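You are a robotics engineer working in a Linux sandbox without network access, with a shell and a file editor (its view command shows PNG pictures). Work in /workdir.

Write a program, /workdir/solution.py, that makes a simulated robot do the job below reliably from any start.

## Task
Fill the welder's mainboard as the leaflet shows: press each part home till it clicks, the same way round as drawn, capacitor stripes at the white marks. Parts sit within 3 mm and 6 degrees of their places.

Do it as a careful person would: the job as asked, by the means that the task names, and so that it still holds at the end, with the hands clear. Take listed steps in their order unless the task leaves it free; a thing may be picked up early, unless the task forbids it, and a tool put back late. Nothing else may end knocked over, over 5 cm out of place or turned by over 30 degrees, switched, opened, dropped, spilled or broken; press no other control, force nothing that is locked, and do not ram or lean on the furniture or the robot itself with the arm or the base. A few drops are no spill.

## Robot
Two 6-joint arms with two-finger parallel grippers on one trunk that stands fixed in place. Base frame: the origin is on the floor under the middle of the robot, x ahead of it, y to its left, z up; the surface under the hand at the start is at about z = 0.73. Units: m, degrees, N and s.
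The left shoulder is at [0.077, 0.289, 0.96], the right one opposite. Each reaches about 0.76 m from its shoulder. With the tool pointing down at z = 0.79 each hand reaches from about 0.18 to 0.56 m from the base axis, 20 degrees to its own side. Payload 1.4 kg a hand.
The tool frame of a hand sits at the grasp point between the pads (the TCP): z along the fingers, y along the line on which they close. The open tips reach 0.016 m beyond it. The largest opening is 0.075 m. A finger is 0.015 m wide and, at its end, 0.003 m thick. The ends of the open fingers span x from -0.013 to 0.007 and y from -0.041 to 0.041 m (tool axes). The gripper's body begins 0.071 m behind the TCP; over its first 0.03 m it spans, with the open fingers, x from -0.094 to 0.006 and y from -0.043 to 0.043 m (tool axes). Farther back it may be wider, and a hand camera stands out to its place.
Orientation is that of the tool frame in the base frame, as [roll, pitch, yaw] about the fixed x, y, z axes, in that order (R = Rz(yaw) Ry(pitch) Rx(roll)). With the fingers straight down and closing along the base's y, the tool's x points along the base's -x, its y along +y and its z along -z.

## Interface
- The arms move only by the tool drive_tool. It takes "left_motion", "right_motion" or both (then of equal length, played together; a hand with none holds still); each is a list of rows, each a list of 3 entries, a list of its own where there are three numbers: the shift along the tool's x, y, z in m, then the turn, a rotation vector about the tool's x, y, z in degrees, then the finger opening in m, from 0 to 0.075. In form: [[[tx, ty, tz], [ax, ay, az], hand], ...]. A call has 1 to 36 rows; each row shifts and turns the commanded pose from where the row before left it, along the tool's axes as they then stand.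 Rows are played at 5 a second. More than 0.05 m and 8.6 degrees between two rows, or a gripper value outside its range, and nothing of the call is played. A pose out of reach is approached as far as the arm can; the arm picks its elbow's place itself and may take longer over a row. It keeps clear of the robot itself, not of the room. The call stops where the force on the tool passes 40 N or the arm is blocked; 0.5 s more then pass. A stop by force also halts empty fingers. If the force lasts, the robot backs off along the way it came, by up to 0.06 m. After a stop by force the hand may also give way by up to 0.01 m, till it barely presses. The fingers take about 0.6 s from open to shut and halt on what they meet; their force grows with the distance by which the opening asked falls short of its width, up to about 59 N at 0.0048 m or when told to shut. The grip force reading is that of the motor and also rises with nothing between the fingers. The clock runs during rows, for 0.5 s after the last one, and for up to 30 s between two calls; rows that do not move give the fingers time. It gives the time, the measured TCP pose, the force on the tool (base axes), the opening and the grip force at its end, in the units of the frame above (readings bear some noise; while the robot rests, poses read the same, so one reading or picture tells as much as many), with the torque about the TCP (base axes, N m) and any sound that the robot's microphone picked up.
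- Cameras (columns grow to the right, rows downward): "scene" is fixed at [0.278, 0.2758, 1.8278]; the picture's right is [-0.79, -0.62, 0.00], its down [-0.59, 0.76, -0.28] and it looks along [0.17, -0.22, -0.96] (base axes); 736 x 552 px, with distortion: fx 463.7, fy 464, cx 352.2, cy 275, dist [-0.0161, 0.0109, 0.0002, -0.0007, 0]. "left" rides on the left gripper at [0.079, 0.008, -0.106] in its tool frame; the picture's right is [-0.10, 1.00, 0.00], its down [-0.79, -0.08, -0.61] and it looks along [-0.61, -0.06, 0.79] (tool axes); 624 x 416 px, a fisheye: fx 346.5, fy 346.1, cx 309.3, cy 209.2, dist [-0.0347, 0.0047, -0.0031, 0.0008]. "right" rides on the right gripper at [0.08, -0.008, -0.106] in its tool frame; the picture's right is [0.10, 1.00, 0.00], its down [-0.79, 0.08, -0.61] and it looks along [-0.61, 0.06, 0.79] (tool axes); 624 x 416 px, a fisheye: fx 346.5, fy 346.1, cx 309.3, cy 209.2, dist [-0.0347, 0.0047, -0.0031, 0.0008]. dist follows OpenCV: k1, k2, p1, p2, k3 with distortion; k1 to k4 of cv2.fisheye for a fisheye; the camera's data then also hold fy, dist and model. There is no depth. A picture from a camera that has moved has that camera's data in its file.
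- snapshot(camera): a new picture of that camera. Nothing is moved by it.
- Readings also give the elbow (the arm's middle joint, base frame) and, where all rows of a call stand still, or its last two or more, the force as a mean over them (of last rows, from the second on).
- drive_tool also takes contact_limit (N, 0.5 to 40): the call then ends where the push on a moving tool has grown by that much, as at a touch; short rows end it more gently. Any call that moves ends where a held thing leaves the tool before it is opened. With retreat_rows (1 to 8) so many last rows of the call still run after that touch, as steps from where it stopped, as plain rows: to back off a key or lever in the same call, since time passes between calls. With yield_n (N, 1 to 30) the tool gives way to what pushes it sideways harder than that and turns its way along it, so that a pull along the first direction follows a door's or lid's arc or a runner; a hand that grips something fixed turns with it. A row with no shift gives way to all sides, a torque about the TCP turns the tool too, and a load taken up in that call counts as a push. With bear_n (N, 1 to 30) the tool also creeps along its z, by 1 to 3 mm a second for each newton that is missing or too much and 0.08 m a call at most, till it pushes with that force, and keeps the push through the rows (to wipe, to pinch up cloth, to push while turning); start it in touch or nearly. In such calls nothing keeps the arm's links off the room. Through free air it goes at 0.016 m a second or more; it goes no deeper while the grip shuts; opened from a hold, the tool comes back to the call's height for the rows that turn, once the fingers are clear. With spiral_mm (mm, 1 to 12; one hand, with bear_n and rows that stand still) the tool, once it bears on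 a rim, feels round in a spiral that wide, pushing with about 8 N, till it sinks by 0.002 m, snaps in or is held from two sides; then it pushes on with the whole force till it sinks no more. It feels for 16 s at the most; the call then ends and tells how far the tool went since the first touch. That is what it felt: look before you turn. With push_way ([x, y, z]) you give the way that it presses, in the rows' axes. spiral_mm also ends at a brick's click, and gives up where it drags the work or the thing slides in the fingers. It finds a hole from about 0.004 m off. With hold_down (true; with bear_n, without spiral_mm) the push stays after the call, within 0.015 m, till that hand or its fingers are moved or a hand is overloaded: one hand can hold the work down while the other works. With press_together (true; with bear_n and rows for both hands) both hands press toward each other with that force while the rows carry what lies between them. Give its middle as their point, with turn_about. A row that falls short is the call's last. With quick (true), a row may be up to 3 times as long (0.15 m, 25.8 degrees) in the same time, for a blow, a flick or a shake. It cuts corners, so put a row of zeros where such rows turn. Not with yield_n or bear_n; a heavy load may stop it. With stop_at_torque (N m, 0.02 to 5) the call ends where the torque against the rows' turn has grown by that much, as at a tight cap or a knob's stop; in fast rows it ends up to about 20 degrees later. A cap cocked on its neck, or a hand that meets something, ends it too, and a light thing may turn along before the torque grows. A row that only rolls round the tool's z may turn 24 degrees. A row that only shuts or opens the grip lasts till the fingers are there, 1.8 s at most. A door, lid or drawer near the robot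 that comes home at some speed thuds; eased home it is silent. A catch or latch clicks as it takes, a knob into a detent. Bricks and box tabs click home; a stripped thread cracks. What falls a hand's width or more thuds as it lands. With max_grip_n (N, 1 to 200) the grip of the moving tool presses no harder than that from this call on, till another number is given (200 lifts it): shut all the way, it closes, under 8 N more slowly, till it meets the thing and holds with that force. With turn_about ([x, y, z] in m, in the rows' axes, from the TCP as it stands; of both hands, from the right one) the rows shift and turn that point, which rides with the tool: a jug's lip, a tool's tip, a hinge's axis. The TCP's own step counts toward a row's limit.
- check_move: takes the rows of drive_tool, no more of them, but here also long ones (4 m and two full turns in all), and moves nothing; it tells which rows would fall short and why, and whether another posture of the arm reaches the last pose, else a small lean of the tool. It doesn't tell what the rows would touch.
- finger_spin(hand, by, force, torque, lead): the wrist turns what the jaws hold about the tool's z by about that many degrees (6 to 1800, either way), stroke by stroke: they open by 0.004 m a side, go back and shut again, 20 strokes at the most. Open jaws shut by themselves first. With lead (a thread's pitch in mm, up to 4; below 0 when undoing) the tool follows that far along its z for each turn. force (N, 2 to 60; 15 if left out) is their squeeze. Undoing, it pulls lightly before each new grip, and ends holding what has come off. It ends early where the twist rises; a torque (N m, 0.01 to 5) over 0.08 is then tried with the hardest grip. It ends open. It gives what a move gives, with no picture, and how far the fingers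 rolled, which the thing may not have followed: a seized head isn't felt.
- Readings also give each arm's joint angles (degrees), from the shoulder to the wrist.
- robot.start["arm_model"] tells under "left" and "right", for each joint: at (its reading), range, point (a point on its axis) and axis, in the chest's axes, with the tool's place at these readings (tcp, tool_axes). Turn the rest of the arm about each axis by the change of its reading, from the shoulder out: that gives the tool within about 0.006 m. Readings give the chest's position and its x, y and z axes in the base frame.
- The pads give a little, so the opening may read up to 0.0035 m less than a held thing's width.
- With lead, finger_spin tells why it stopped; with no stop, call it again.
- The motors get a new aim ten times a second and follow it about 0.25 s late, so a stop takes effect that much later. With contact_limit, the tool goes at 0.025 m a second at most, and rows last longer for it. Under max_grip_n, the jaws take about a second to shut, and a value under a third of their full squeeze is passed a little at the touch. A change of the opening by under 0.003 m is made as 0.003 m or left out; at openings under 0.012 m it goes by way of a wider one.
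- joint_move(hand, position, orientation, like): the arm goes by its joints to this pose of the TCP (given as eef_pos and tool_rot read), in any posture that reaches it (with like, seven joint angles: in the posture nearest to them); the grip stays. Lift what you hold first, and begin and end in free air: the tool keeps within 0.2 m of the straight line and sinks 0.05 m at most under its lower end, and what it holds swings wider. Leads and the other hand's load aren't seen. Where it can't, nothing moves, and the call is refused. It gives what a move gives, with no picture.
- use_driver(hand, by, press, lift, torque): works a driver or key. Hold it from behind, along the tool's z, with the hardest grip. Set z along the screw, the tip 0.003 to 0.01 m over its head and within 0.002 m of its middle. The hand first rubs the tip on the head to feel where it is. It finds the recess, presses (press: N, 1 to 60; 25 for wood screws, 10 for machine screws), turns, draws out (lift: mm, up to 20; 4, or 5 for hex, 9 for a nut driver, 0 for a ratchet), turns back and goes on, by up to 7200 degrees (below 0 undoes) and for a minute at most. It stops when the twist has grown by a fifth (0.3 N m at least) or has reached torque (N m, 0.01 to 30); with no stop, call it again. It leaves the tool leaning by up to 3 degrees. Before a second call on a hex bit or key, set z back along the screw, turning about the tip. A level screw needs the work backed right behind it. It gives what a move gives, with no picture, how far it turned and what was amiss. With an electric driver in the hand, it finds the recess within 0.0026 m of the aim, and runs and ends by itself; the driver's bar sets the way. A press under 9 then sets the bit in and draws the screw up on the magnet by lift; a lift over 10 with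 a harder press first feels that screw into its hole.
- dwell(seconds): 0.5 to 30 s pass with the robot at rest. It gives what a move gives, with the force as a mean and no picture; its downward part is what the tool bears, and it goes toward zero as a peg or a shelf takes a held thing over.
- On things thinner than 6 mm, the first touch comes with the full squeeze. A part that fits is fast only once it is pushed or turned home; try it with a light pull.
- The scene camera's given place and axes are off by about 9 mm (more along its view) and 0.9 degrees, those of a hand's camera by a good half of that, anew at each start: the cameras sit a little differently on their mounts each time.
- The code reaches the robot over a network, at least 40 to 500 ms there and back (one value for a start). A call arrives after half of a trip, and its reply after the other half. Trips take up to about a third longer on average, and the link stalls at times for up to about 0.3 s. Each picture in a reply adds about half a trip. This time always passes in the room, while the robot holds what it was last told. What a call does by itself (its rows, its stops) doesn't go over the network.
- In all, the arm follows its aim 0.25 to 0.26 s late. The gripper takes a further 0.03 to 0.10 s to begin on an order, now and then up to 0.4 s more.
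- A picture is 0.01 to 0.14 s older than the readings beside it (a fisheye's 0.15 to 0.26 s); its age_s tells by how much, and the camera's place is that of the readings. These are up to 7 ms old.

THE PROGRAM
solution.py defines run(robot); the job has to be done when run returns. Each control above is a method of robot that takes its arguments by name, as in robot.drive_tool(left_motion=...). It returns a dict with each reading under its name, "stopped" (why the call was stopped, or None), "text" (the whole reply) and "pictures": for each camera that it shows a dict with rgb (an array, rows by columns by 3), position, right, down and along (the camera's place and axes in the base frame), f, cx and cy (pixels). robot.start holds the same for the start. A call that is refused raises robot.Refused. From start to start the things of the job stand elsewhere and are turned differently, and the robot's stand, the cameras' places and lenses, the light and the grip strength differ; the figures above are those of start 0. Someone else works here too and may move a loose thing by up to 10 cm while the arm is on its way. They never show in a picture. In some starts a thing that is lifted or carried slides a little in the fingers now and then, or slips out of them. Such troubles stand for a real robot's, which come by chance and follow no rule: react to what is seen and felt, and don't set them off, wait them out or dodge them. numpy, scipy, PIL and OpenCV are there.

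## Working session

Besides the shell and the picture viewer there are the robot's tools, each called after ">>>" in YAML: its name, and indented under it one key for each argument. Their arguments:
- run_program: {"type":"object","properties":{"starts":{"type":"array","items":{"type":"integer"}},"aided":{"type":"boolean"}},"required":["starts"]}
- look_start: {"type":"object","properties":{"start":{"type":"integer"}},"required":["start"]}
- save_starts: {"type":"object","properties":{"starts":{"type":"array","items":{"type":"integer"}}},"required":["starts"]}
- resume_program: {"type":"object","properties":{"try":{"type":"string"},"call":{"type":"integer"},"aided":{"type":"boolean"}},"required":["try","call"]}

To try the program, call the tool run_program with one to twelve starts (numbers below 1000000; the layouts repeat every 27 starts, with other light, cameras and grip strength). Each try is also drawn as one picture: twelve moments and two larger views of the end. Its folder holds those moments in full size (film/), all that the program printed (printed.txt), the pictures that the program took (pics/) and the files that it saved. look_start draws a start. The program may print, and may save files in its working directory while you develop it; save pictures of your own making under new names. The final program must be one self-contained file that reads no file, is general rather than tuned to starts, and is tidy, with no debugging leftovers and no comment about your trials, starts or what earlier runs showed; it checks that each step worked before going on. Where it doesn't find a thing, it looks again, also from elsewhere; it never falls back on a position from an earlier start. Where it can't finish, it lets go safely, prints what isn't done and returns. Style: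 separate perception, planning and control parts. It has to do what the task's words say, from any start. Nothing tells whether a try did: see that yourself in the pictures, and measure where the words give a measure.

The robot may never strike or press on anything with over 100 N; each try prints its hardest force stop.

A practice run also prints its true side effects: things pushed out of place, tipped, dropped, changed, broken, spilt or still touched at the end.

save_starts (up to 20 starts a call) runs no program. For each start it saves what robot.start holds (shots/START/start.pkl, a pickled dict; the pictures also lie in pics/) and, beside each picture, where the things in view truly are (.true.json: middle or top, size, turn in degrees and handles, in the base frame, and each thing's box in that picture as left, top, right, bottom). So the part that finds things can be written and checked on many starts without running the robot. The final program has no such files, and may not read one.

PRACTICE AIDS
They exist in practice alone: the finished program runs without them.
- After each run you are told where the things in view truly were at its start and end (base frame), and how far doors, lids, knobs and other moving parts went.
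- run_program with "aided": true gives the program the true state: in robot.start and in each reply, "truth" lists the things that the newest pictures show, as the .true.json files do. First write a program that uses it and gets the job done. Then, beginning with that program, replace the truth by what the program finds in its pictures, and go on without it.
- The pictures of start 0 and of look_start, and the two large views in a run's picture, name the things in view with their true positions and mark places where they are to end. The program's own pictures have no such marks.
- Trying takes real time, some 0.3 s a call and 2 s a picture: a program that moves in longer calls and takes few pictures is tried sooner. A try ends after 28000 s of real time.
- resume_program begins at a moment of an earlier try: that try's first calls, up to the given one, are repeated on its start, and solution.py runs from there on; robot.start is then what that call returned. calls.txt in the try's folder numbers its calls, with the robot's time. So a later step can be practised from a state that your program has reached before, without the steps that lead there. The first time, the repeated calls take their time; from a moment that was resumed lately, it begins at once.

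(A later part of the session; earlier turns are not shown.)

```bash
cd /workdir; ls; ls dev dev/src; wc -l dev/src/*.py
```

```text
__pycache__
dev
pics
runs
shots
solution.py
start0
dev:
ba.pkl
ba.py
base_explore.py
boardP.pkl
boardviews.py
cam.py
data.py
dv.py
errfit.py
exp1.py
exp2.py
exp3.py
exp4.py
exp5.py
exp6.py
exp7.py
fake.py
ff2.py
ff3.py
ff3.txt
final.sh
fingerFR.pkl
fingerP.pkl
fingerP2.pkl
fitboard.py
fitboard.txt
fitfinger.py
fitparts.py
fr.py
handm.py
he006.pkl
keys.py
kin.py
lay0.pkl
lay1.pkl
lay2.pkl
lay3.pkl
lay4.pkl
lay5.pkl
leaf.py
lib.py
log.py
logs.py
mk.sh
models.py
ortho.png
ortho.py
ov.py
pairs.pkl
partP.pkl
partV.pkl
partm.py
partviews.py
partzoom.py
pfit.py
pl1.py
pl2.py
pl3.py
pl4.py
pl5.py
pm.py
pp
pv.pkl
pv.py
sfm.py
sol_015.py
src
src_013
src_015
sv.pkl
sv1.py
sv2.py
sv3.py
sv4.py
sv5.py
sv6.py
t1.py
t10.py
t2.py
t3.py
t4.py
t5.py
t6.py
t7.py
t8.py
t9.py
tr.py
tr2.py
tt.py
tt2.py

dev/src:
a_geometry.py
b0_solids.py
b1_shapes.py
c0_render.py
c1_view.py
d_kinematics.py
e_planning.py
f_control.py
g_job.py
  116 dev/src/a_geometry.py
   93 dev/src/b0_solids.py
  218 dev/src/b1_shapes.py
  260 dev/src/c0_render.py
  326 dev/src/c1_view.py
  127 dev/src/d_kinematics.py
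  243 dev/src/e_planning.py
  246 dev/src/f_control.py
  419 dev/src/g_job.py
 2048 total
```

```bash
cd /workdir/dev/src; cat a_geometry.py b0_solids.py b1_shapes.py
```

```text
"""Fill the welder's mainboard in the order of its leaflet.

Geometry    rigid transforms
Shapes      the board, its parts and the hand, built from convex solids
Perception  those shapes rendered and fitted to the hand cameras' pictures
Arm model   kinematics, and their calibration against what the cameras see
Planning    grasps that can be reached and touch nothing else
Control     joint moves that make up for friction, and pushes of a set force
Job         survey, then pick, align, press and check each part

Lengths are in m and angles in radians, except in the shape tables (mm).
"""
import contextlib
import itertools
import re

import cv2
import numpy as np
from scipy.spatial import ConvexHull
from scipy.spatial.transform import Rotation

MM = 0.001
DEG = np.pi / 180
UP = np.array([0.0, 0.0, 1.0])


# ---------------------------------------------------------------- Geometry

def turn(vector):
    """Rotation matrix of a rotation vector."""
    return cv2.Rodrigues(np.asarray(vector, float))[0]


def turn_vector(matrix):
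    return Rotation.from_matrix(matrix).as_rotvec()


def pose(position=(0, 0, 0), rotation=None):
    result = np.eye(4)
    result[:3, 3] = position
    if rotation is not None:
        result[:3, :3] = rotation
    return result


def inverse(frame):
    return pose(-frame[:3, :3].T @ frame[:3, 3], frame[:3, :3].T)


def apply(frame, points):
    return np.asarray(points) @ frame[:3, :3].T + frame[:3, 3]


def step_pose(step):
    """Pose of a six-vector: shift, then rotation vector."""
    return pose(step[:3], turn(step[3:]))


def step_between(a, b):
    """Six-vector that leads from pose a to pose b, in the axes of a."""
    relative = inverse(a) @ b
    return np.r_[relative[:3, 3], turn_vector(relative[:3, :3])]


def blend(a, b, share):
    return a @ step_pose(share * step_between(a, b))


def shifted(frame, shift):
    return pose(frame[:3, 3] + shift, frame[:3, :3])


def at_height(frame, height):
    return shifted(frame, UP * (height - frame[2, 3]))


def turned(frame, point, vector):
    """The frame turned about one of its points; the rotation vector is in the parent's axes."""
    centre, rotation = apply(frame, point), turn(vector) @ frame[:3, :3]
    return pose(centre - rotation @ point, rotation)


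def upright(position, yaw):
    return pose(position, turn(UP * yaw))


def yaw_of(frame):
    return np.arctan2(frame[1, 0] - frame[0, 1], frame[0, 0] + frame[1, 1])


def lean_of(frame):
    return np.arccos(np.clip(frame[2, 2], -1, 1))


def tool_pose(position, yaw=0.0, tilt=0.0):
    """Fingers down, then tilted away from the robot and turned by yaw."""
    return pose(position, turn(UP * yaw) @ turn([0, np.pi - tilt, 0]))


def spread(shift, angle):
    """Information matrix of independent errors in mm and degrees."""
    sigma = np.r_[np.broadcast_to(shift, 3) * MM, np.broadcast_to(angle, 3) * DEG]
    return np.diag(sigma ** -2.0)


def adjoint(frame):
    """Matrix that takes a step in the frame's axes to the same step in its parent's."""
    result = np.zeros((6, 6))
    result[:3, :3] = result[3:, 3:] = frame[:3, :3]
    result[:3, 3:] = np.cross(frame[:3, 3], frame[:3, :3].T).T
    return result


def carried(information, frame):
    """Information on steps in the parent's axes, as information on steps in the frame's."""
    return adjoint(frame).T @ information @ adjoint(frame)


# ------------------------------------------------------------------ Shapes

class Shape:
    """Convex solids, each given as (corner points in mm, colour[, smooth axis]).

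    The faces of a solid that look the same way form a patch of one colour;
    a round solid is one patch all round its smooth axis.
    """

    def __init__(self, solids):
        self.planes, self.patches, self.hulls, colours, facings, axes = [], [], [], [], [], []
        for corners, colour, *smooth in solids:
            corners = np.asarray(corners, float) * MM
            hull = ConvexHull(corners)
            planes = hull.equations[np.unique(hull.equations.round(5), axis=0, return_index=True)[1]]
            axis = np.argmax(np.abs(planes[:, :3]) * [1, 1.01, 1.02], axis=1)
            side = 2 * axis + (planes[np.arange(len(planes)), axis] < 0)
            if smooth:
                side[axis != smooth[0]] = 6
            sides, patch = np.unique(side, return_inverse=True)
            self.planes.append(planes)
            self.patches.append(patch + len(colours))
            self.hulls.append(corners[hull.simplices])
            colours += [FIN_SHADE if colour == BRASS and s != 4 else colour for s in sides]
            facings += [planes[side == s, :3].mean(axis=0) for s in sides]
            axes += [np.eye(3)[smooth[0]] if s == 6 else np.zeros(3) for s in sides]
        self.colours = np.array(colours, np.float32)
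        self.facings, self.axes = np.array(facings), np.array(axes)
        outlines = [edge_points(triangles, 40 * MM) for triangles in self.hulls]
        self.outline = np.vstack(outlines)
        self.starts = np.cumsum([0] + [len(points) for points in outlines[:-1]])

    def normals(self, eye):
        """The way each patch faces; a round one faces the eye."""
        across = eye - self.axes * (self.axes @ eye)[:, None]
        across /= np.linalg.norm(across, axis=1, keepdims=True) + 1e-9
        return np.where(self.axes.any(axis=1, keepdims=True), across, self.facings)

    def skin(self, spacing):
        return np.vstack([edge_points(triangles, spacing) for triangles in self.hulls])


def edge_points(triangles, spacing):
    """Points along the edges of triangles, no farther apart than the spacing."""
    a, b = triangles.reshape(-1, 3), np.roll(triangles, 1, axis=1).reshape(-1, 3)
    counts = np.ceil(np.linalg.norm(b - a, axis=1) / spacing).astype(int)
    edge = np.repeat(np.arange(len(a)), counts + 1)
    share = np.concatenate([np.linspace(0, 1, count + 1) for count in counts])
    return np.unique((a[edge] + (b - a)[edge] * share[:, None]).round(6), axis=0)


def block(x, y, length, width, low, high, colour, bevel=0.0):
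    half = np.array([length, width, high - low]) / 2
    signs = np.array(list(itertools.product((-1, 1), repeat=3)))
    insets = bevel * (1 - np.eye(3)) if bevel else np.zeros((1, 3))
    corners = np.vstack([signs * (half - inset) for inset in insets])
    return corners + [x, y, (low + high) / 2], colour


def circle(radius, count=20):
    angles = np.arange(count) * 2 * np.pi / count
    return radius * np.c_[np.cos(angles), np.sin(angles)]


def post(x, y, levels, colour, count=20):
    """Upright round solid through (height, diameter) levels."""
    rings = [np.c_[circle(size / 2, count) + [x, y], np.full(count, z)] for z, size in levels]
    return np.vstack(rings), colour, 2


def rod(start, end, z, diameter, colour):
    """Round solid lying along x."""
    ring = circle(diameter / 2, 16) + [0, z]
    return np.vstack([np.c_[np.full(16, x), ring] for x in (start, end)]), colour, 0


def walls(x, y, length, width, thick, low, high, colour):
    """Four walls round an opening of this length and width."""
    return ([block(x + s * (length + thick) / 2, y, thick, width, low, high, colour) for s in (-1, 1)]
            + [block(x, y + s * (width + thick) / 2, length + 2 * thick, thick, low, high, colour)
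               for s in (-1, 1)])


def collar(x, y, bore, thick, high, colour, count=16):
    inner, outer = circle(bore / 2, count), circle(bore / 2 + thick, count)
    pieces = [np.vstack([inner[[k - 1, k]], outer[[k - 1, k]]]) + [x, y] for k in range(count)]
    return [(np.vstack([np.c_[piece, np.full(4, z)] for z in (0, high)]), colour, 2) for piece in pieces]


def row(count, pitch):
    return (np.arange(count) - (count - 1) / 2) * pitch


MAT, PCB, NAVY = (125, 160, 195), (45, 135, 70), (55, 75, 120)
BLACK, DARK, GREY, CHIP = (48, 48, 47), (42, 44, 46), (64, 65, 66), (45, 50, 56)
WHITE, METAL, SILVER, NICKEL = (230, 236, 240), (195, 195, 195), (195, 201, 204), (150, 158, 162)
GOLD, BRASS, FIN_SHADE, COPPER = (170, 135, 60), (168, 147, 85), (82, 76, 42), (170, 85, 35)
TEAL, ORANGE, YELLOW, RED = (68, 175, 168), (230, 138, 72), (203, 175, 48), (172, 62, 52)
BLUE, GREEN = (60, 82, 133), (75, 125, 82)
AMBER, HAZE = (205, 198, 155), (185, 179, 141)


def foot(length, width, pins, pitch, high=5.0):
    """The plug under a part; its bright pins mirror the mat."""
    return ([block(0, 0, length, width, 0, high, DARK)]
            + [block(x, 0, 3, width + 0.3, 0.4, 0.7 * high, MAT) for x in row(pins, pitch)])


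def fuse():
    return [rod(-10.2, 10.2, 5, 9.5, WHITE)] + [rod(s * 10.2, s * 19, 5, 9.7, NICKEL)[:2] for s in (-1, 1)]


def cover():
    return walls(0, 0, 50.4, 48.6, 2.8, 0, 22, AMBER) + [block(0, 0, 50.4, 48.6, 20, 22, HAZE)]


def bridge():
    return foot(28, 21.5, 3, 9.1) + [
        block(0, 0, 34, 27.9, 5, 19.2, DARK, 2.2), block(0, 0, 28.4, 22.5, 18, 19.4, SILVER),
        post(0, 0, [(18.4, 8.4), (20.3, 6.4)], NICKEL, 10)]


def relay():
    return foot(24, 17.8, 3, 7.6) + [block(0, 0, 30, 24.3, 4.9, 32.8, WHITE, 1)]


def terminal(poles, colour):
    length = 10 * poles + 3
    solids = foot(length - 5, 13, poles, 11.5 if poles == 2 else 8.1, 3.9)
    solids.append(block(0, 0, length, 18.8, 3.9, 23.2, colour, 1.5))
    for x in row(poles, 10):
        solids += [post(x, 3, [(22, 7), (23.4, 5.5)], SILVER, 10), block(x, -9.4, 6.7, 0.4, 8.2, 15.8, CHIP)]
    return solids


def snubber():
    return foot(34, 13, 4, 7.25, 4.7) + [block(0, 0, 40, 18.2, 4.7, 33.6, YELLOW, 1.7)]


def heat_sink():
    solids = walls(0, 0, 17, 5.8, 2.9, 0, 36, BRASS)
    for side in (-1, 1):
        solids += [block(x, side * 8.02, 1.55, 4.45, 0, 36, BRASS) for x in row(4, 7)]
        solids += [block(side * 13.75, y, 4.7, 1.55, 0, 36, BRASS) for y in row(3, 5)]
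    return solids


def gate_card():
    return foot(48, 11, 6, 6.15, 5.5) + [
        block(0, 0, 51.3, 12.7, 5.5, 9.8, DARK), block(0, 3, 54, 1.6, 9.8, 43.3, RED),
        block(-12.5, -0.4, 18, 6.8, 11.9, 28.7, YELLOW, 1),
        block(13, 1.05, 18, 3.9, 12.5, 21.1, CHIP), block(13, 1.05, 18, 3.9, 24.2, 32.8, CHIP)]


def choke():
    def section(angle, thick, wide, offset=0.0):
        across = circle(1, 16)[1::2]
        radius = 11.7 + thick * across[:, 0]
        return np.c_[radius * np.sin(angle) + offset * np.cos(angle), wide * across[:, 1],
                     27.05 - radius * np.cos(angle) + offset * np.sin(angle)]

    core = [(np.vstack([section((k + end) * np.pi / 6, 6.55, 6.4) for end in (0, 1)]), GREEN, 1) for k in range(12)]
    turns = [(np.vstack([section(angle, 6.6, 7.05, side) for side in (-1, 1)]), COPPER, 1)
             for angle in np.linspace(0.53, 2 * np.pi - 0.53, 25)]
    return foot(30, 16, 3, 9.8, 5.4) + [block(0, 0, 36.4, 21.6, 5.4, 7.4, DARK)] + core + turns


def transformer():
    return foot(38, 30, 4, 8.1, 4.7) + [
        block(0, 0, 44, 34.5, 4.7, 7.9, DARK), block(0, 0, 43.6, 15.2, 7.9, 41.9, GREY),
        block(0, 0, 27.4, 34.8, 11.8, 38.1, YELLOW, 3.9)]


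def capacitor():
    profile = ((17.75, 0.8), (17.75, 49.7), (17.2, 50.15), (14, 50.15), (14, 0.8))
    stripe = [(r * np.sin(a), -r * np.cos(a), z) for a in row(4, 0.265) for r, z in profile]
    return [post(0, 0, [(0, 34.5), (0.3, 35), (49.7, 35), (50, 34.4)], BLUE, 28),
            post(0, 0, [(49, 28), (50.1, 28)], SILVER, 24), (stripe, WHITE, 2)]


def socket(length, width, pins, pitch, colour=BLACK):
    """Socket for a foot of this size."""
    thick = 2.2 if colour == BLACK else 2.65
    length, width = length + 5.85 - 2 * thick, width + 5.95 - 2 * thick
    return (walls(0, 0, length, width, thick, 0, 5.1, colour) + [block(0, 0, length, width, 0, 0.3, (85, 85, 88))]
            + [block(x, 0, 2.95, 0.63 * width, 0, 0.5, GOLD) for x in row(pins, pitch)])


def ring():
    marks = [block(0, -25.1, 12.1, 7.8, 0, 0.1, WHITE), block(0, -20.3, 11.4, 1.7, 1.8, 8.1, WHITE)]
    return collar(0, 0, 36.2, 2.55, 6.8, BLACK) + marks


def transistor():
    return [block(0, 0, 15.7, 4.8, 0, 20.7, BLACK)]


def fuse_plate():
    return [block(0, 0, 49.8, 47.7, 0, 3, BLACK)]


def fuse_clips():
    return [solid for x in (-14, 14) for solid in (
        block(x, 0, 6.9, 11.1, 3, 5.9, COPPER), *(block(x, y, 6.9, 2.15, 3, 11.7, COPPER) for y in (-6.6, 6.6)))]


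def cradle():
    """The rails and end stands that hold the board."""
    solids = []
    for s in (-1, 1):
        solids += [block(0, s * 103.3, 369.5, 4.4, -6, 1.7, METAL), block(0, s * 97.7, 369.5, 6.8, -6, -2.5, METAL),
                   block(s * 180, 0, 29.6, 227, -32, -25.5, NAVY), block(s * 164.2, 0, 12, 204.4, -25.5, -6, NAVY)]
    return solids


def finger(side, barred):
    """One finger with its pad at y = 0; one of the two carries a cross bar."""
    def level(z, near, far, inner, outer, edge):
        return [(near, side * inner, z), (near, side * outer, z), (far, side * edge, z), (far, side * (edge + 3), z)]

    levels = [level(16, 6.5, -6.2, 0, 2.7, 0), level(-11.3, 7.2, -28.6, 0.3, 6.8, 0.5),
              level(-25, 7.5, -41.3, 1.5, 12, 1.55), level(-53, 8.2, -67.4, 2.5, 22.7, 3.2),
              [(x, side * y, -62.1) for x in (8, -90) for y in (3.9, 23.1)]]
    solids = [(lower + upper, GREY, 2) for lower, upper in zip(levels, levels[1:])]
    if barred:
        solids += [block(-41, side * 13.5, 98, 19.2, -69.8, -62.1, GREY),
                   block(0.55, side * -15.35, 13.4, 38.5, -75, -63.4, GREY)]
    return solids


class Gripper:
    """The shapes of one hand, in its tool frame."""

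    def __init__(self, hand):
        barred = 1 if hand == "left" else -1
        self.fingers = {side: Shape(finger(side, side == barred)) for side in (-1, 1)}
        self.palm = Shape([block(-38.5, 0, 89, 74.8, -95, -75.9, GREY)])

    def pieces(self, opening):
        fingers = [(shape, pose((0, side * opening / 2, 0))) for side, shape in self.fingers.items()]
        return fingers + [(self.palm, np.eye(4))]


class Kind:
    """A kind of part: x runs along it, z up from its foot, and its front faces -y.

    size: its outer measures. plug: those of the section that mates with the board.
    lean: degrees by which it is tipped along and across to enter.
    pinch: y and z of the point to hold it by. tips: how far above its foot the fingers end.
    rim, home: its foot's height over the board as it enters, and when seated.
    hollow: it goes over its socket, not into it.
    """

    def __init__(self, name, solids, size, plug, lean, pinch, tips, rim=5, home=0, hollow=False):
        self.name, self.shape, self.lean, self.hollow = name, Shape(solids), lean, hollow
        self.size, self.plug, self.pinch = np.array(size) * MM, np.array(plug) * MM, np.r_[0, pinch] * MM
        self.tips, self.rim, self.home = tips * MM, rim * MM, home * MM
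        self.middle = UP * self.size[2] / 2


FUSE = Kind("fuse", fuse(), (38, 10, 10), (0, 0), (0, 0), (0, 5), 1, rim=9, home=5.9)
COVER = Kind("fuse cover", cover(), (56, 54, 24), (51, 49), (3.5, 3.5), (0, 14), 5, rim=3, hollow=True)
BRIDGE = Kind("diode bridge", bridge(), (34, 28, 19), (28, 22), (4.5, 7), (0, 14), 9.5)
RELAY = Kind("relay", relay(), (30, 24, 34), (24, 18), (5, 8), (0, 21), 12)
TERMINAL_4 = Kind("four-way terminal", terminal(4, TEAL), (43, 19, 23), (38, 13), (3.5, 9), (0, 15), 10.5, rim=4.5)
TERMINAL_2 = Kind("two-way terminal", terminal(2, ORANGE), (23, 19, 23), (18, 13), (6, 9), (0, 15), 10.5, rim=4.5)
SNUBBER = Kind("snubber", snubber(), (40, 19, 34), (34, 13), (3.5, 10), (0, 20), 11)
HEAT_SINK = Kind("heat sink", heat_sink(), (32, 20, 36), (17, 6), (6, 13), (0, 20), 9, rim=21, hollow=True)
CARD = Kind("gate card", gate_card(), (54, 13, 44), (48, 11), (3, 10), (2.7, 23), 12)
CHOKE = Kind("choke", choke(), (37, 22, 46), (30, 16), (4, 9), (0, 27), 15)
TRANSFORMER = Kind("transformer", transformer(), (44, 36, 43), (38, 30), (3.5, 5.5), (0, 25), 13)
CAPACITOR = Kind("capacitor", capacitor(), (35, 35, 50), (0, 35), (0, 6), (0, 32), 20, rim=7)


class Place:
    """Where a part belongs: mm to the right of the board's middle, and away from the robot."""

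    def __init__(self, label, kind, right, away, solids):
        self.label, self.kind, self.shape = label, kind, Shape(solids)
        self.frame = pose((right * MM, away * MM, 0))
        self.seat = shifted(self.frame, UP * kind.home)


LEAFLET = [
    Place("F1", FUSE, -130, -46.5, fuse_clips()),
    Place("F2", FUSE, -130, -73.5, fuse_clips()),
    Place("F1 F2", COVER, -130, -60, fuse_plate()),
    Place("D1", BRIDGE, -40, 4, socket(28, 22, 3, 8.9)),
    Place("K2", RELAY, -92, 4, socket(24, 18, 3, 7.65)),
    Place("K1", RELAY, -140, 4, socket(24, 18, 3, 7.65)),
    Place("X1", TERMINAL_4, 68, -72, socket(38, 13, 4, 8.1, TEAL)),
    Place("X2", TERMINAL_2, 134, -72, socket(18, 13, 2, 11.4, ORANGE)),
    Place("C5", SNUBBER, -56, -62, socket(34, 13, 4, 7.25)),
    Place("C6", SNUBBER, 2, -62, socket(34, 13, 4, 7.25)),
    Place("Q1", HEAT_SINK, 12, 4, transistor()),
    Place("Q2", HEAT_SINK, 60, 4, transistor()),
    Place("G1", CARD, 126, 17, socket(48.4, 11.2, 6, 6.15, WHITE)),
    Place("G2", CARD, 126, -23, socket(48.4, 11.2, 6, 6.15, WHITE)),
    Place("L1", CHOKE, 138, 66, socket(29.6, 15.8, 3, 9.6)),
    Place("T1", TRANSFORMER, 78, 66, socket(37.6, 29.7, 4, 8.1)),
    Place("C4", CAPACITOR, 18, 66, ring()),
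    Place("C3", CAPACITOR, -34, 66, ring()),
    Place("C2", CAPACITOR, -86, 66, ring()),
    Place("C1", CAPACITOR, -138, 66, ring()),
]
BARE_BOARD = Shape([block(0, 0, 339.9, 200.2, -1.6, 0, PCB)])
CRADLE = Shape(cradle())
BOARD_HEIGHT = 30.5 * MM
KINDS = list(dict.fromkeys(place.kind for place in LEAFLET))
```

```bash
cd /workdir/dev/src; cat c0_render.py
```

```text
# -------------------------------------------------------------- Perception

class Lens:
    """A fisheye lens: points to pixels, and the ray of every pixel."""

    def __init__(self, data):
        self.focal = np.array([data["f"], data["fy"]])
        self.centre = np.array([data["cx"], data["cy"]])
        self.dist = np.array(data["dist"], float)
        self.size = np.array(data["rgb"].shape[1::-1])
        self.rays = {fine: self.grid(fine) for fine in (1, 2)}

    def bend(self, angle):
        return angle * np.polyval(np.r_[self.dist[::-1], 1], angle ** 2)

    def grid(self, fine):
        columns, rows = (((np.arange(n * fine) + 0.5) / fine - 0.5) for n in self.size)
        pixels = np.stack(np.meshgrid(columns, rows), axis=-1)
        return np.ascontiguousarray(np.moveaxis(self.ray(pixels), -1, 0), np.float32)

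    def ray(self, pixels):
        flat = (np.asarray(pixels) - self.centre) / self.focal
        radius = np.linalg.norm(flat, axis=-1, keepdims=True) + 1e-9
        angles = np.linspace(0, 1.4, 2000)
        angle = np.interp(radius, self.bend(angles), angles)
        return np.concatenate([flat / radius * np.sin(angle), np.cos(angle)], axis=-1)

    def project(self, points):
        radius = np.hypot(points[..., 0], points[..., 1]) + 1e-9
        angle = np.minimum(np.arctan2(radius, points[..., 2]), 1.4)
        return self.centre + self.focal * points[..., :2] * (self.bend(angle) / radius)[..., None]

    def flow(self, frame, points):
        """Pixel motion of a body's points for a small step of its pose."""
        seen = apply(frame, points)
        pixels = self.project(seen)
        slope = np.stack([self.project(seen + 1e-5 * axis) - pixels for axis in frame[:3, :3].T], -1) / 1e-5
        return np.concatenate([slope, np.cross(points[:, None], slope)], axis=-1)

    def window(self, points, margin):
        """Left, top, right and bottom of the pixels that hold these points."""
        pixels = self.project(points)
        low = np.clip(np.floor(pixels.min(axis=0)) - margin, 0, self.size)
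        high = np.clip(np.ceil(pixels.max(axis=0)) + margin, 0, self.size)
        return np.r_[low, high].astype(int)


class Body:
    """Shapes that move as one, with their pose in the camera's frame."""

    def __init__(self, pieces, frame):
        self.pieces = pieces
        self.frame = frame

    def points(self):
        return np.vstack([apply(self.frame @ place, shape.outline) for shape, place in self.pieces])


class Rendering:
    """Which patch of which body each ray of a window meets first."""

    def __init__(self, lens, bodies, window, up, fine):
        self.window, self.fine = window, fine
        left, top, right, bottom = window * fine
        self.rays = lens.rays[fine][:, top:bottom, left:right]
        self.nearness = np.zeros(self.rays.shape[1:], np.float32)
        self.patch = np.zeros(self.rays.shape[1:], np.int32)
        self.backdrop = None
        paints, lights, owners = [np.float32([MAT])], [[1.0]], [-1]
        for index, body in enumerate(bodies):
            for shape, place in body.pieces:
                frame = body.frame @ place
                self.draw(lens, shape, frame, len(owners))
                paints.append(shape.colours)
                lights.append(shape.normals(inverse(frame)[:3, 3]) @ frame[:3, :3].T @ up)
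                owners += [index] * len(shape.colours)
        self.paints = np.vstack(paints)
        shading = np.stack([np.interp(np.concatenate(lights), (-1, 0, 1), channel) for channel in SHADING], axis=1)
        self.colours = np.float32(self.paints * shading)
        self.owners = np.array(owners)

    def draw(self, lens, shape, frame, first):
        pixels = (lens.project(apply(frame, shape.outline)) - self.window[:2]) * self.fine
        size = self.patch.shape[::-1]
        lows = np.clip(np.minimum.reduceat(pixels, shape.starts) - 2 * self.fine, 0, size).astype(int)
        highs = np.clip(np.maximum.reduceat(pixels, shape.starts) + 3 * self.fine, 0, size).astype(int)
        eye = inverse(frame)[:3, 3]
        for solid in np.flatnonzero((highs > lows).all(axis=1)):
            planes = shape.planes[solid]
            height = planes[:, :3] @ eye + planes[:, 3]
            front = height > 0
            if not front.any():
                continue
            area = np.s_[lows[solid, 1]:highs[solid, 1], lows[solid, 0]:highs[solid, 0]]
            rays = self.rays[(slice(None),) + area]
            slopes = (planes[:, :3] @ frame[:3, :3].T / -height[:, None]).astype(np.float32)
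            flat = rays.reshape(3, -1)
            entries, exits = slopes[front] @ flat, slopes[~front] @ flat
            entry = entries.min(axis=0)
            hit = entry > np.maximum(exits.max(axis=0), self.nearness[area].ravel())
            mask = hit.reshape(rays.shape[1:])
            self.nearness[area][mask] = entry[hit]
            self.patch[area][mask] = first + shape.patches[solid][front][entries[:, hit].argmin(axis=0)]

    def coarse(self, values):
        return values[::self.fine, ::self.fine]

    def mask(self, index):
        return self.owners[self.coarse(self.patch)] == index

    def paint(self, colours):
        image = np.take(colours, self.patch, axis=0)
        if self.backdrop is not None:
            image += self.backdrop * (self.patch == 0)[..., None]
        if self.fine > 1:
            image = cv2.resize(image, None, fx=1 / self.fine, fy=1 / self.fine, interpolation=cv2.INTER_AREA)
        return blurred(image, LENS_BLUR)

    def match_colours(self, image, slack):
        """Patch colours as this picture shows them, given so many pixels of misfit."""
        patch = self.patch
        inside = np.ones(patch.shape, np.uint8)
        inside[1:] &= patch[1:] == patch[:-1]
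        inside[:, 1:] &= patch[:, 1:] == patch[:, :-1]
        depth = self.coarse(cv2.distanceTransform(inside, cv2.DIST_L2, 3)) / self.fine + 0.3
        weight = np.minimum(depth / (1.5 * slack), 1).ravel() ** 3
        labels = self.coarse(patch).ravel()
        area = np.bincount(labels, weight, len(self.colours))[:, None]
        stiffness = 6 * slack ** 2
        colours = self.colours.copy()
        self.match_backdrop(image - colours[0], (weight * (labels == 0)).reshape(depth.shape), slack)
        for _ in range(2):
            error = (image - self.paint(colours)).reshape(-1, 3)
            total = np.stack([np.bincount(labels, weight * e, len(colours)) for e in error.T], axis=1)
            colours += (total + stiffness * (self.colours - colours)) / (area + stiffness)
        return colours

    def match_backdrop(self, tint, weight, slack):
        """What no body covers is continued from the picture round it."""
        stack = np.dstack([tint * weight[..., None], weight]).astype(np.float32)
        small = cv2.resize(stack, None, fx=0.25, fy=0.25, interpolation=cv2.INTER_AREA)
        small = blurred(small, 0.6 + 0.4 * slack) + 0.01 * blurred(small, 4 + slack)
        self.backdrop = cv2.resize(small[..., :3] / (small[..., 3:] + 1e-5), self.patch.shape[::-1])

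    def nearest(self, reach):
        """Per pixel, the nearest body within reach and its distance."""
        key = np.floor(self.coarse(self.nearness) * 1000) * 64 + self.owners[self.coarse(self.patch)] + 1
        key = cv2.dilate(key.astype(np.float32), np.ones((2 * reach + 1,) * 2, np.uint8))
        return key % 64 - 1, 1000 / np.maximum(key // 64, 1)


LENS_BLUR = 0.85
# Red, green and blue light on faces that look down, sideways and up.
SHADING = ((0.3, 0.54, 1.0), (0.34, 0.58, 1.0), (0.4, 0.63, 1.0))


def blurred(image, sigma):
    return cv2.GaussianBlur(image, (0, 0), sigma, borderType=cv2.BORDER_REPLICATE)


def contrast(image, scale):
    """The picture's structure at one scale, free of slow changes in the light."""
    return blurred(image, scale) - blurred(image, 3 * scale + 1)


def crop(image, window):
    return image[window[1]:window[3], window[0]:window[2]]


class Fit:
    """A body's pose as found in a picture, how certain it is and how well it matches."""

    def __init__(self, frame, information=None, likeness=0.0, support=0):
        self.frame = frame
        self.information = np.zeros((6, 6)) if information is None else information
        self.likeness = likeness
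        self.support = support


class Picture:
    """A hand camera's picture, to which bodies are fitted."""

    def __init__(self, lens, rgb, up):
        self.lens, self.up = lens, up
        self.image = rgb.astype(np.float32)

    def compare(self, bodies, index, scale, margin=0):
        """Rendering round one body, with the picture and the model at this scale."""
        window = self.lens.window(bodies[index].points(), int(4 * scale + 6 + margin))
        size = window[2:] - window[:2]
        if size.min() < 12:
            return None
        view = Rendering(self.lens, bodies, window, self.up, 2 if size.prod() < 40000 and scale < 2 else 1)
        image = crop(self.image, window)
        model = view.paint(view.match_colours(image, scale + margin))
        return view, contrast(image, scale), contrast(model, scale)

    def fit(self, bodies, index, prior, scales, expected=None):
        """Move one body till it matches the picture, from coarse scales to fine ones."""
        expected = bodies[index].frame if expected is None else expected
        for scale in scales:
            result = self.fit_once(bodies, index, expected, prior, scale)
            bodies[index].frame = result.frame
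        return result

    def fit_once(self, bodies, index, expected, prior, scale):
        frame = bodies[index].frame
        compared = self.compare(bodies, index, scale)
        if compared is None:
            return Fit(frame)
        view, seen, model = compared
        owner, distance = view.nearest(int(1.5 * scale + 1.5))
        slope = np.stack([cv2.Sobel(model, -1, *order, scale=1 / 8) for order in ((1, 0), (0, 1))], axis=-1)
        strength = np.einsum("yxcd,yxcd->yx", slope, slope)
        usable = np.zeros(owner.shape, bool)
        stride = max(1, int(scale / 1.4))
        usable[2:-2:stride, 2:-2:stride] = True
        rows, columns = np.nonzero(usable & (owner == index) & (strength > (3.0 / scale) ** 2))
        if len(rows) < 20:
            return Fit(frame)
        thinning = len(rows) // 9000 + 1
        rows, columns = rows[::thinning], columns[::thinning]
        rays = crop(np.moveaxis(self.lens.rays[1], 0, -1), view.window)[rows, columns]
        points = apply(inverse(frame), rays * distance[rows, columns, None])
        slope, strength, wanted = slope[rows, columns], strength[rows, columns], model[rows, columns]
        jacobian = slope @ self.lens.flow(frame, points)
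        variance = 2.0 ** 2 + strength * (0.35 * scale) ** 2
        share = thinning * stride ** 2 / (25 * scale)
        for _ in range(8):
            pixels = (self.lens.project(apply(frame, points)) - view.window[:2]).astype(np.float32)
            found = cv2.remap(seen, pixels[:, None], None, cv2.INTER_LINEAR, borderMode=cv2.BORDER_REPLICATE)[:, 0]
            error = found - wanted
            weight = share / (variance + 0.25 * (error ** 2).sum(axis=1))
            weighted = (jacobian * weight[:, None, None]).reshape(-1, 6)
            information = weighted.T @ jacobian.reshape(-1, 6)
            gradient = weighted.T @ error.ravel() + prior @ step_between(expected, frame)
            frame = frame @ step_pose(-np.linalg.solve(information + prior, gradient))
        even = 1 / variance[:, None]
        likeness = (even * found * wanted).sum() / np.sqrt((even * found ** 2).sum() * (even * wanted ** 2).sum() + 1e-9)
        return Fit(frame, information, likeness, len(rows) * thinning * stride ** 2)

    def slide(self, bodies, index, reach, scale):
        """Shift one body across the view, by up to reach pixels, to its best match."""
        compared = self.compare(bodies, index, scale, reach)
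        if compared is None:
            return
        view, seen, model = compared
        owner, distance = view.nearest(int(1.5 * scale + 1.5))
        mine = owner == index
        if mine.sum() < 30:
            return
        seen, model = (image / np.sqrt(np.linalg.norm(image, axis=2, keepdims=True) + 4) for image in (seen, model))
        padded = cv2.copyMakeBorder(seen, *[reach] * 4, cv2.BORDER_CONSTANT)
        score = cv2.matchTemplate(padded, model * mine[..., None], cv2.TM_CCORR)
        shift = np.array(cv2.minMaxLoc(score)[3]) - reach
        middle = np.argwhere(mine).mean(axis=0)[::-1] + view.window[:2]
        move = (self.lens.ray(middle + shift) - self.lens.ray(middle)) * np.median(distance[mine])
        bodies[index].frame = shifted(bodies[index].frame, move)
```

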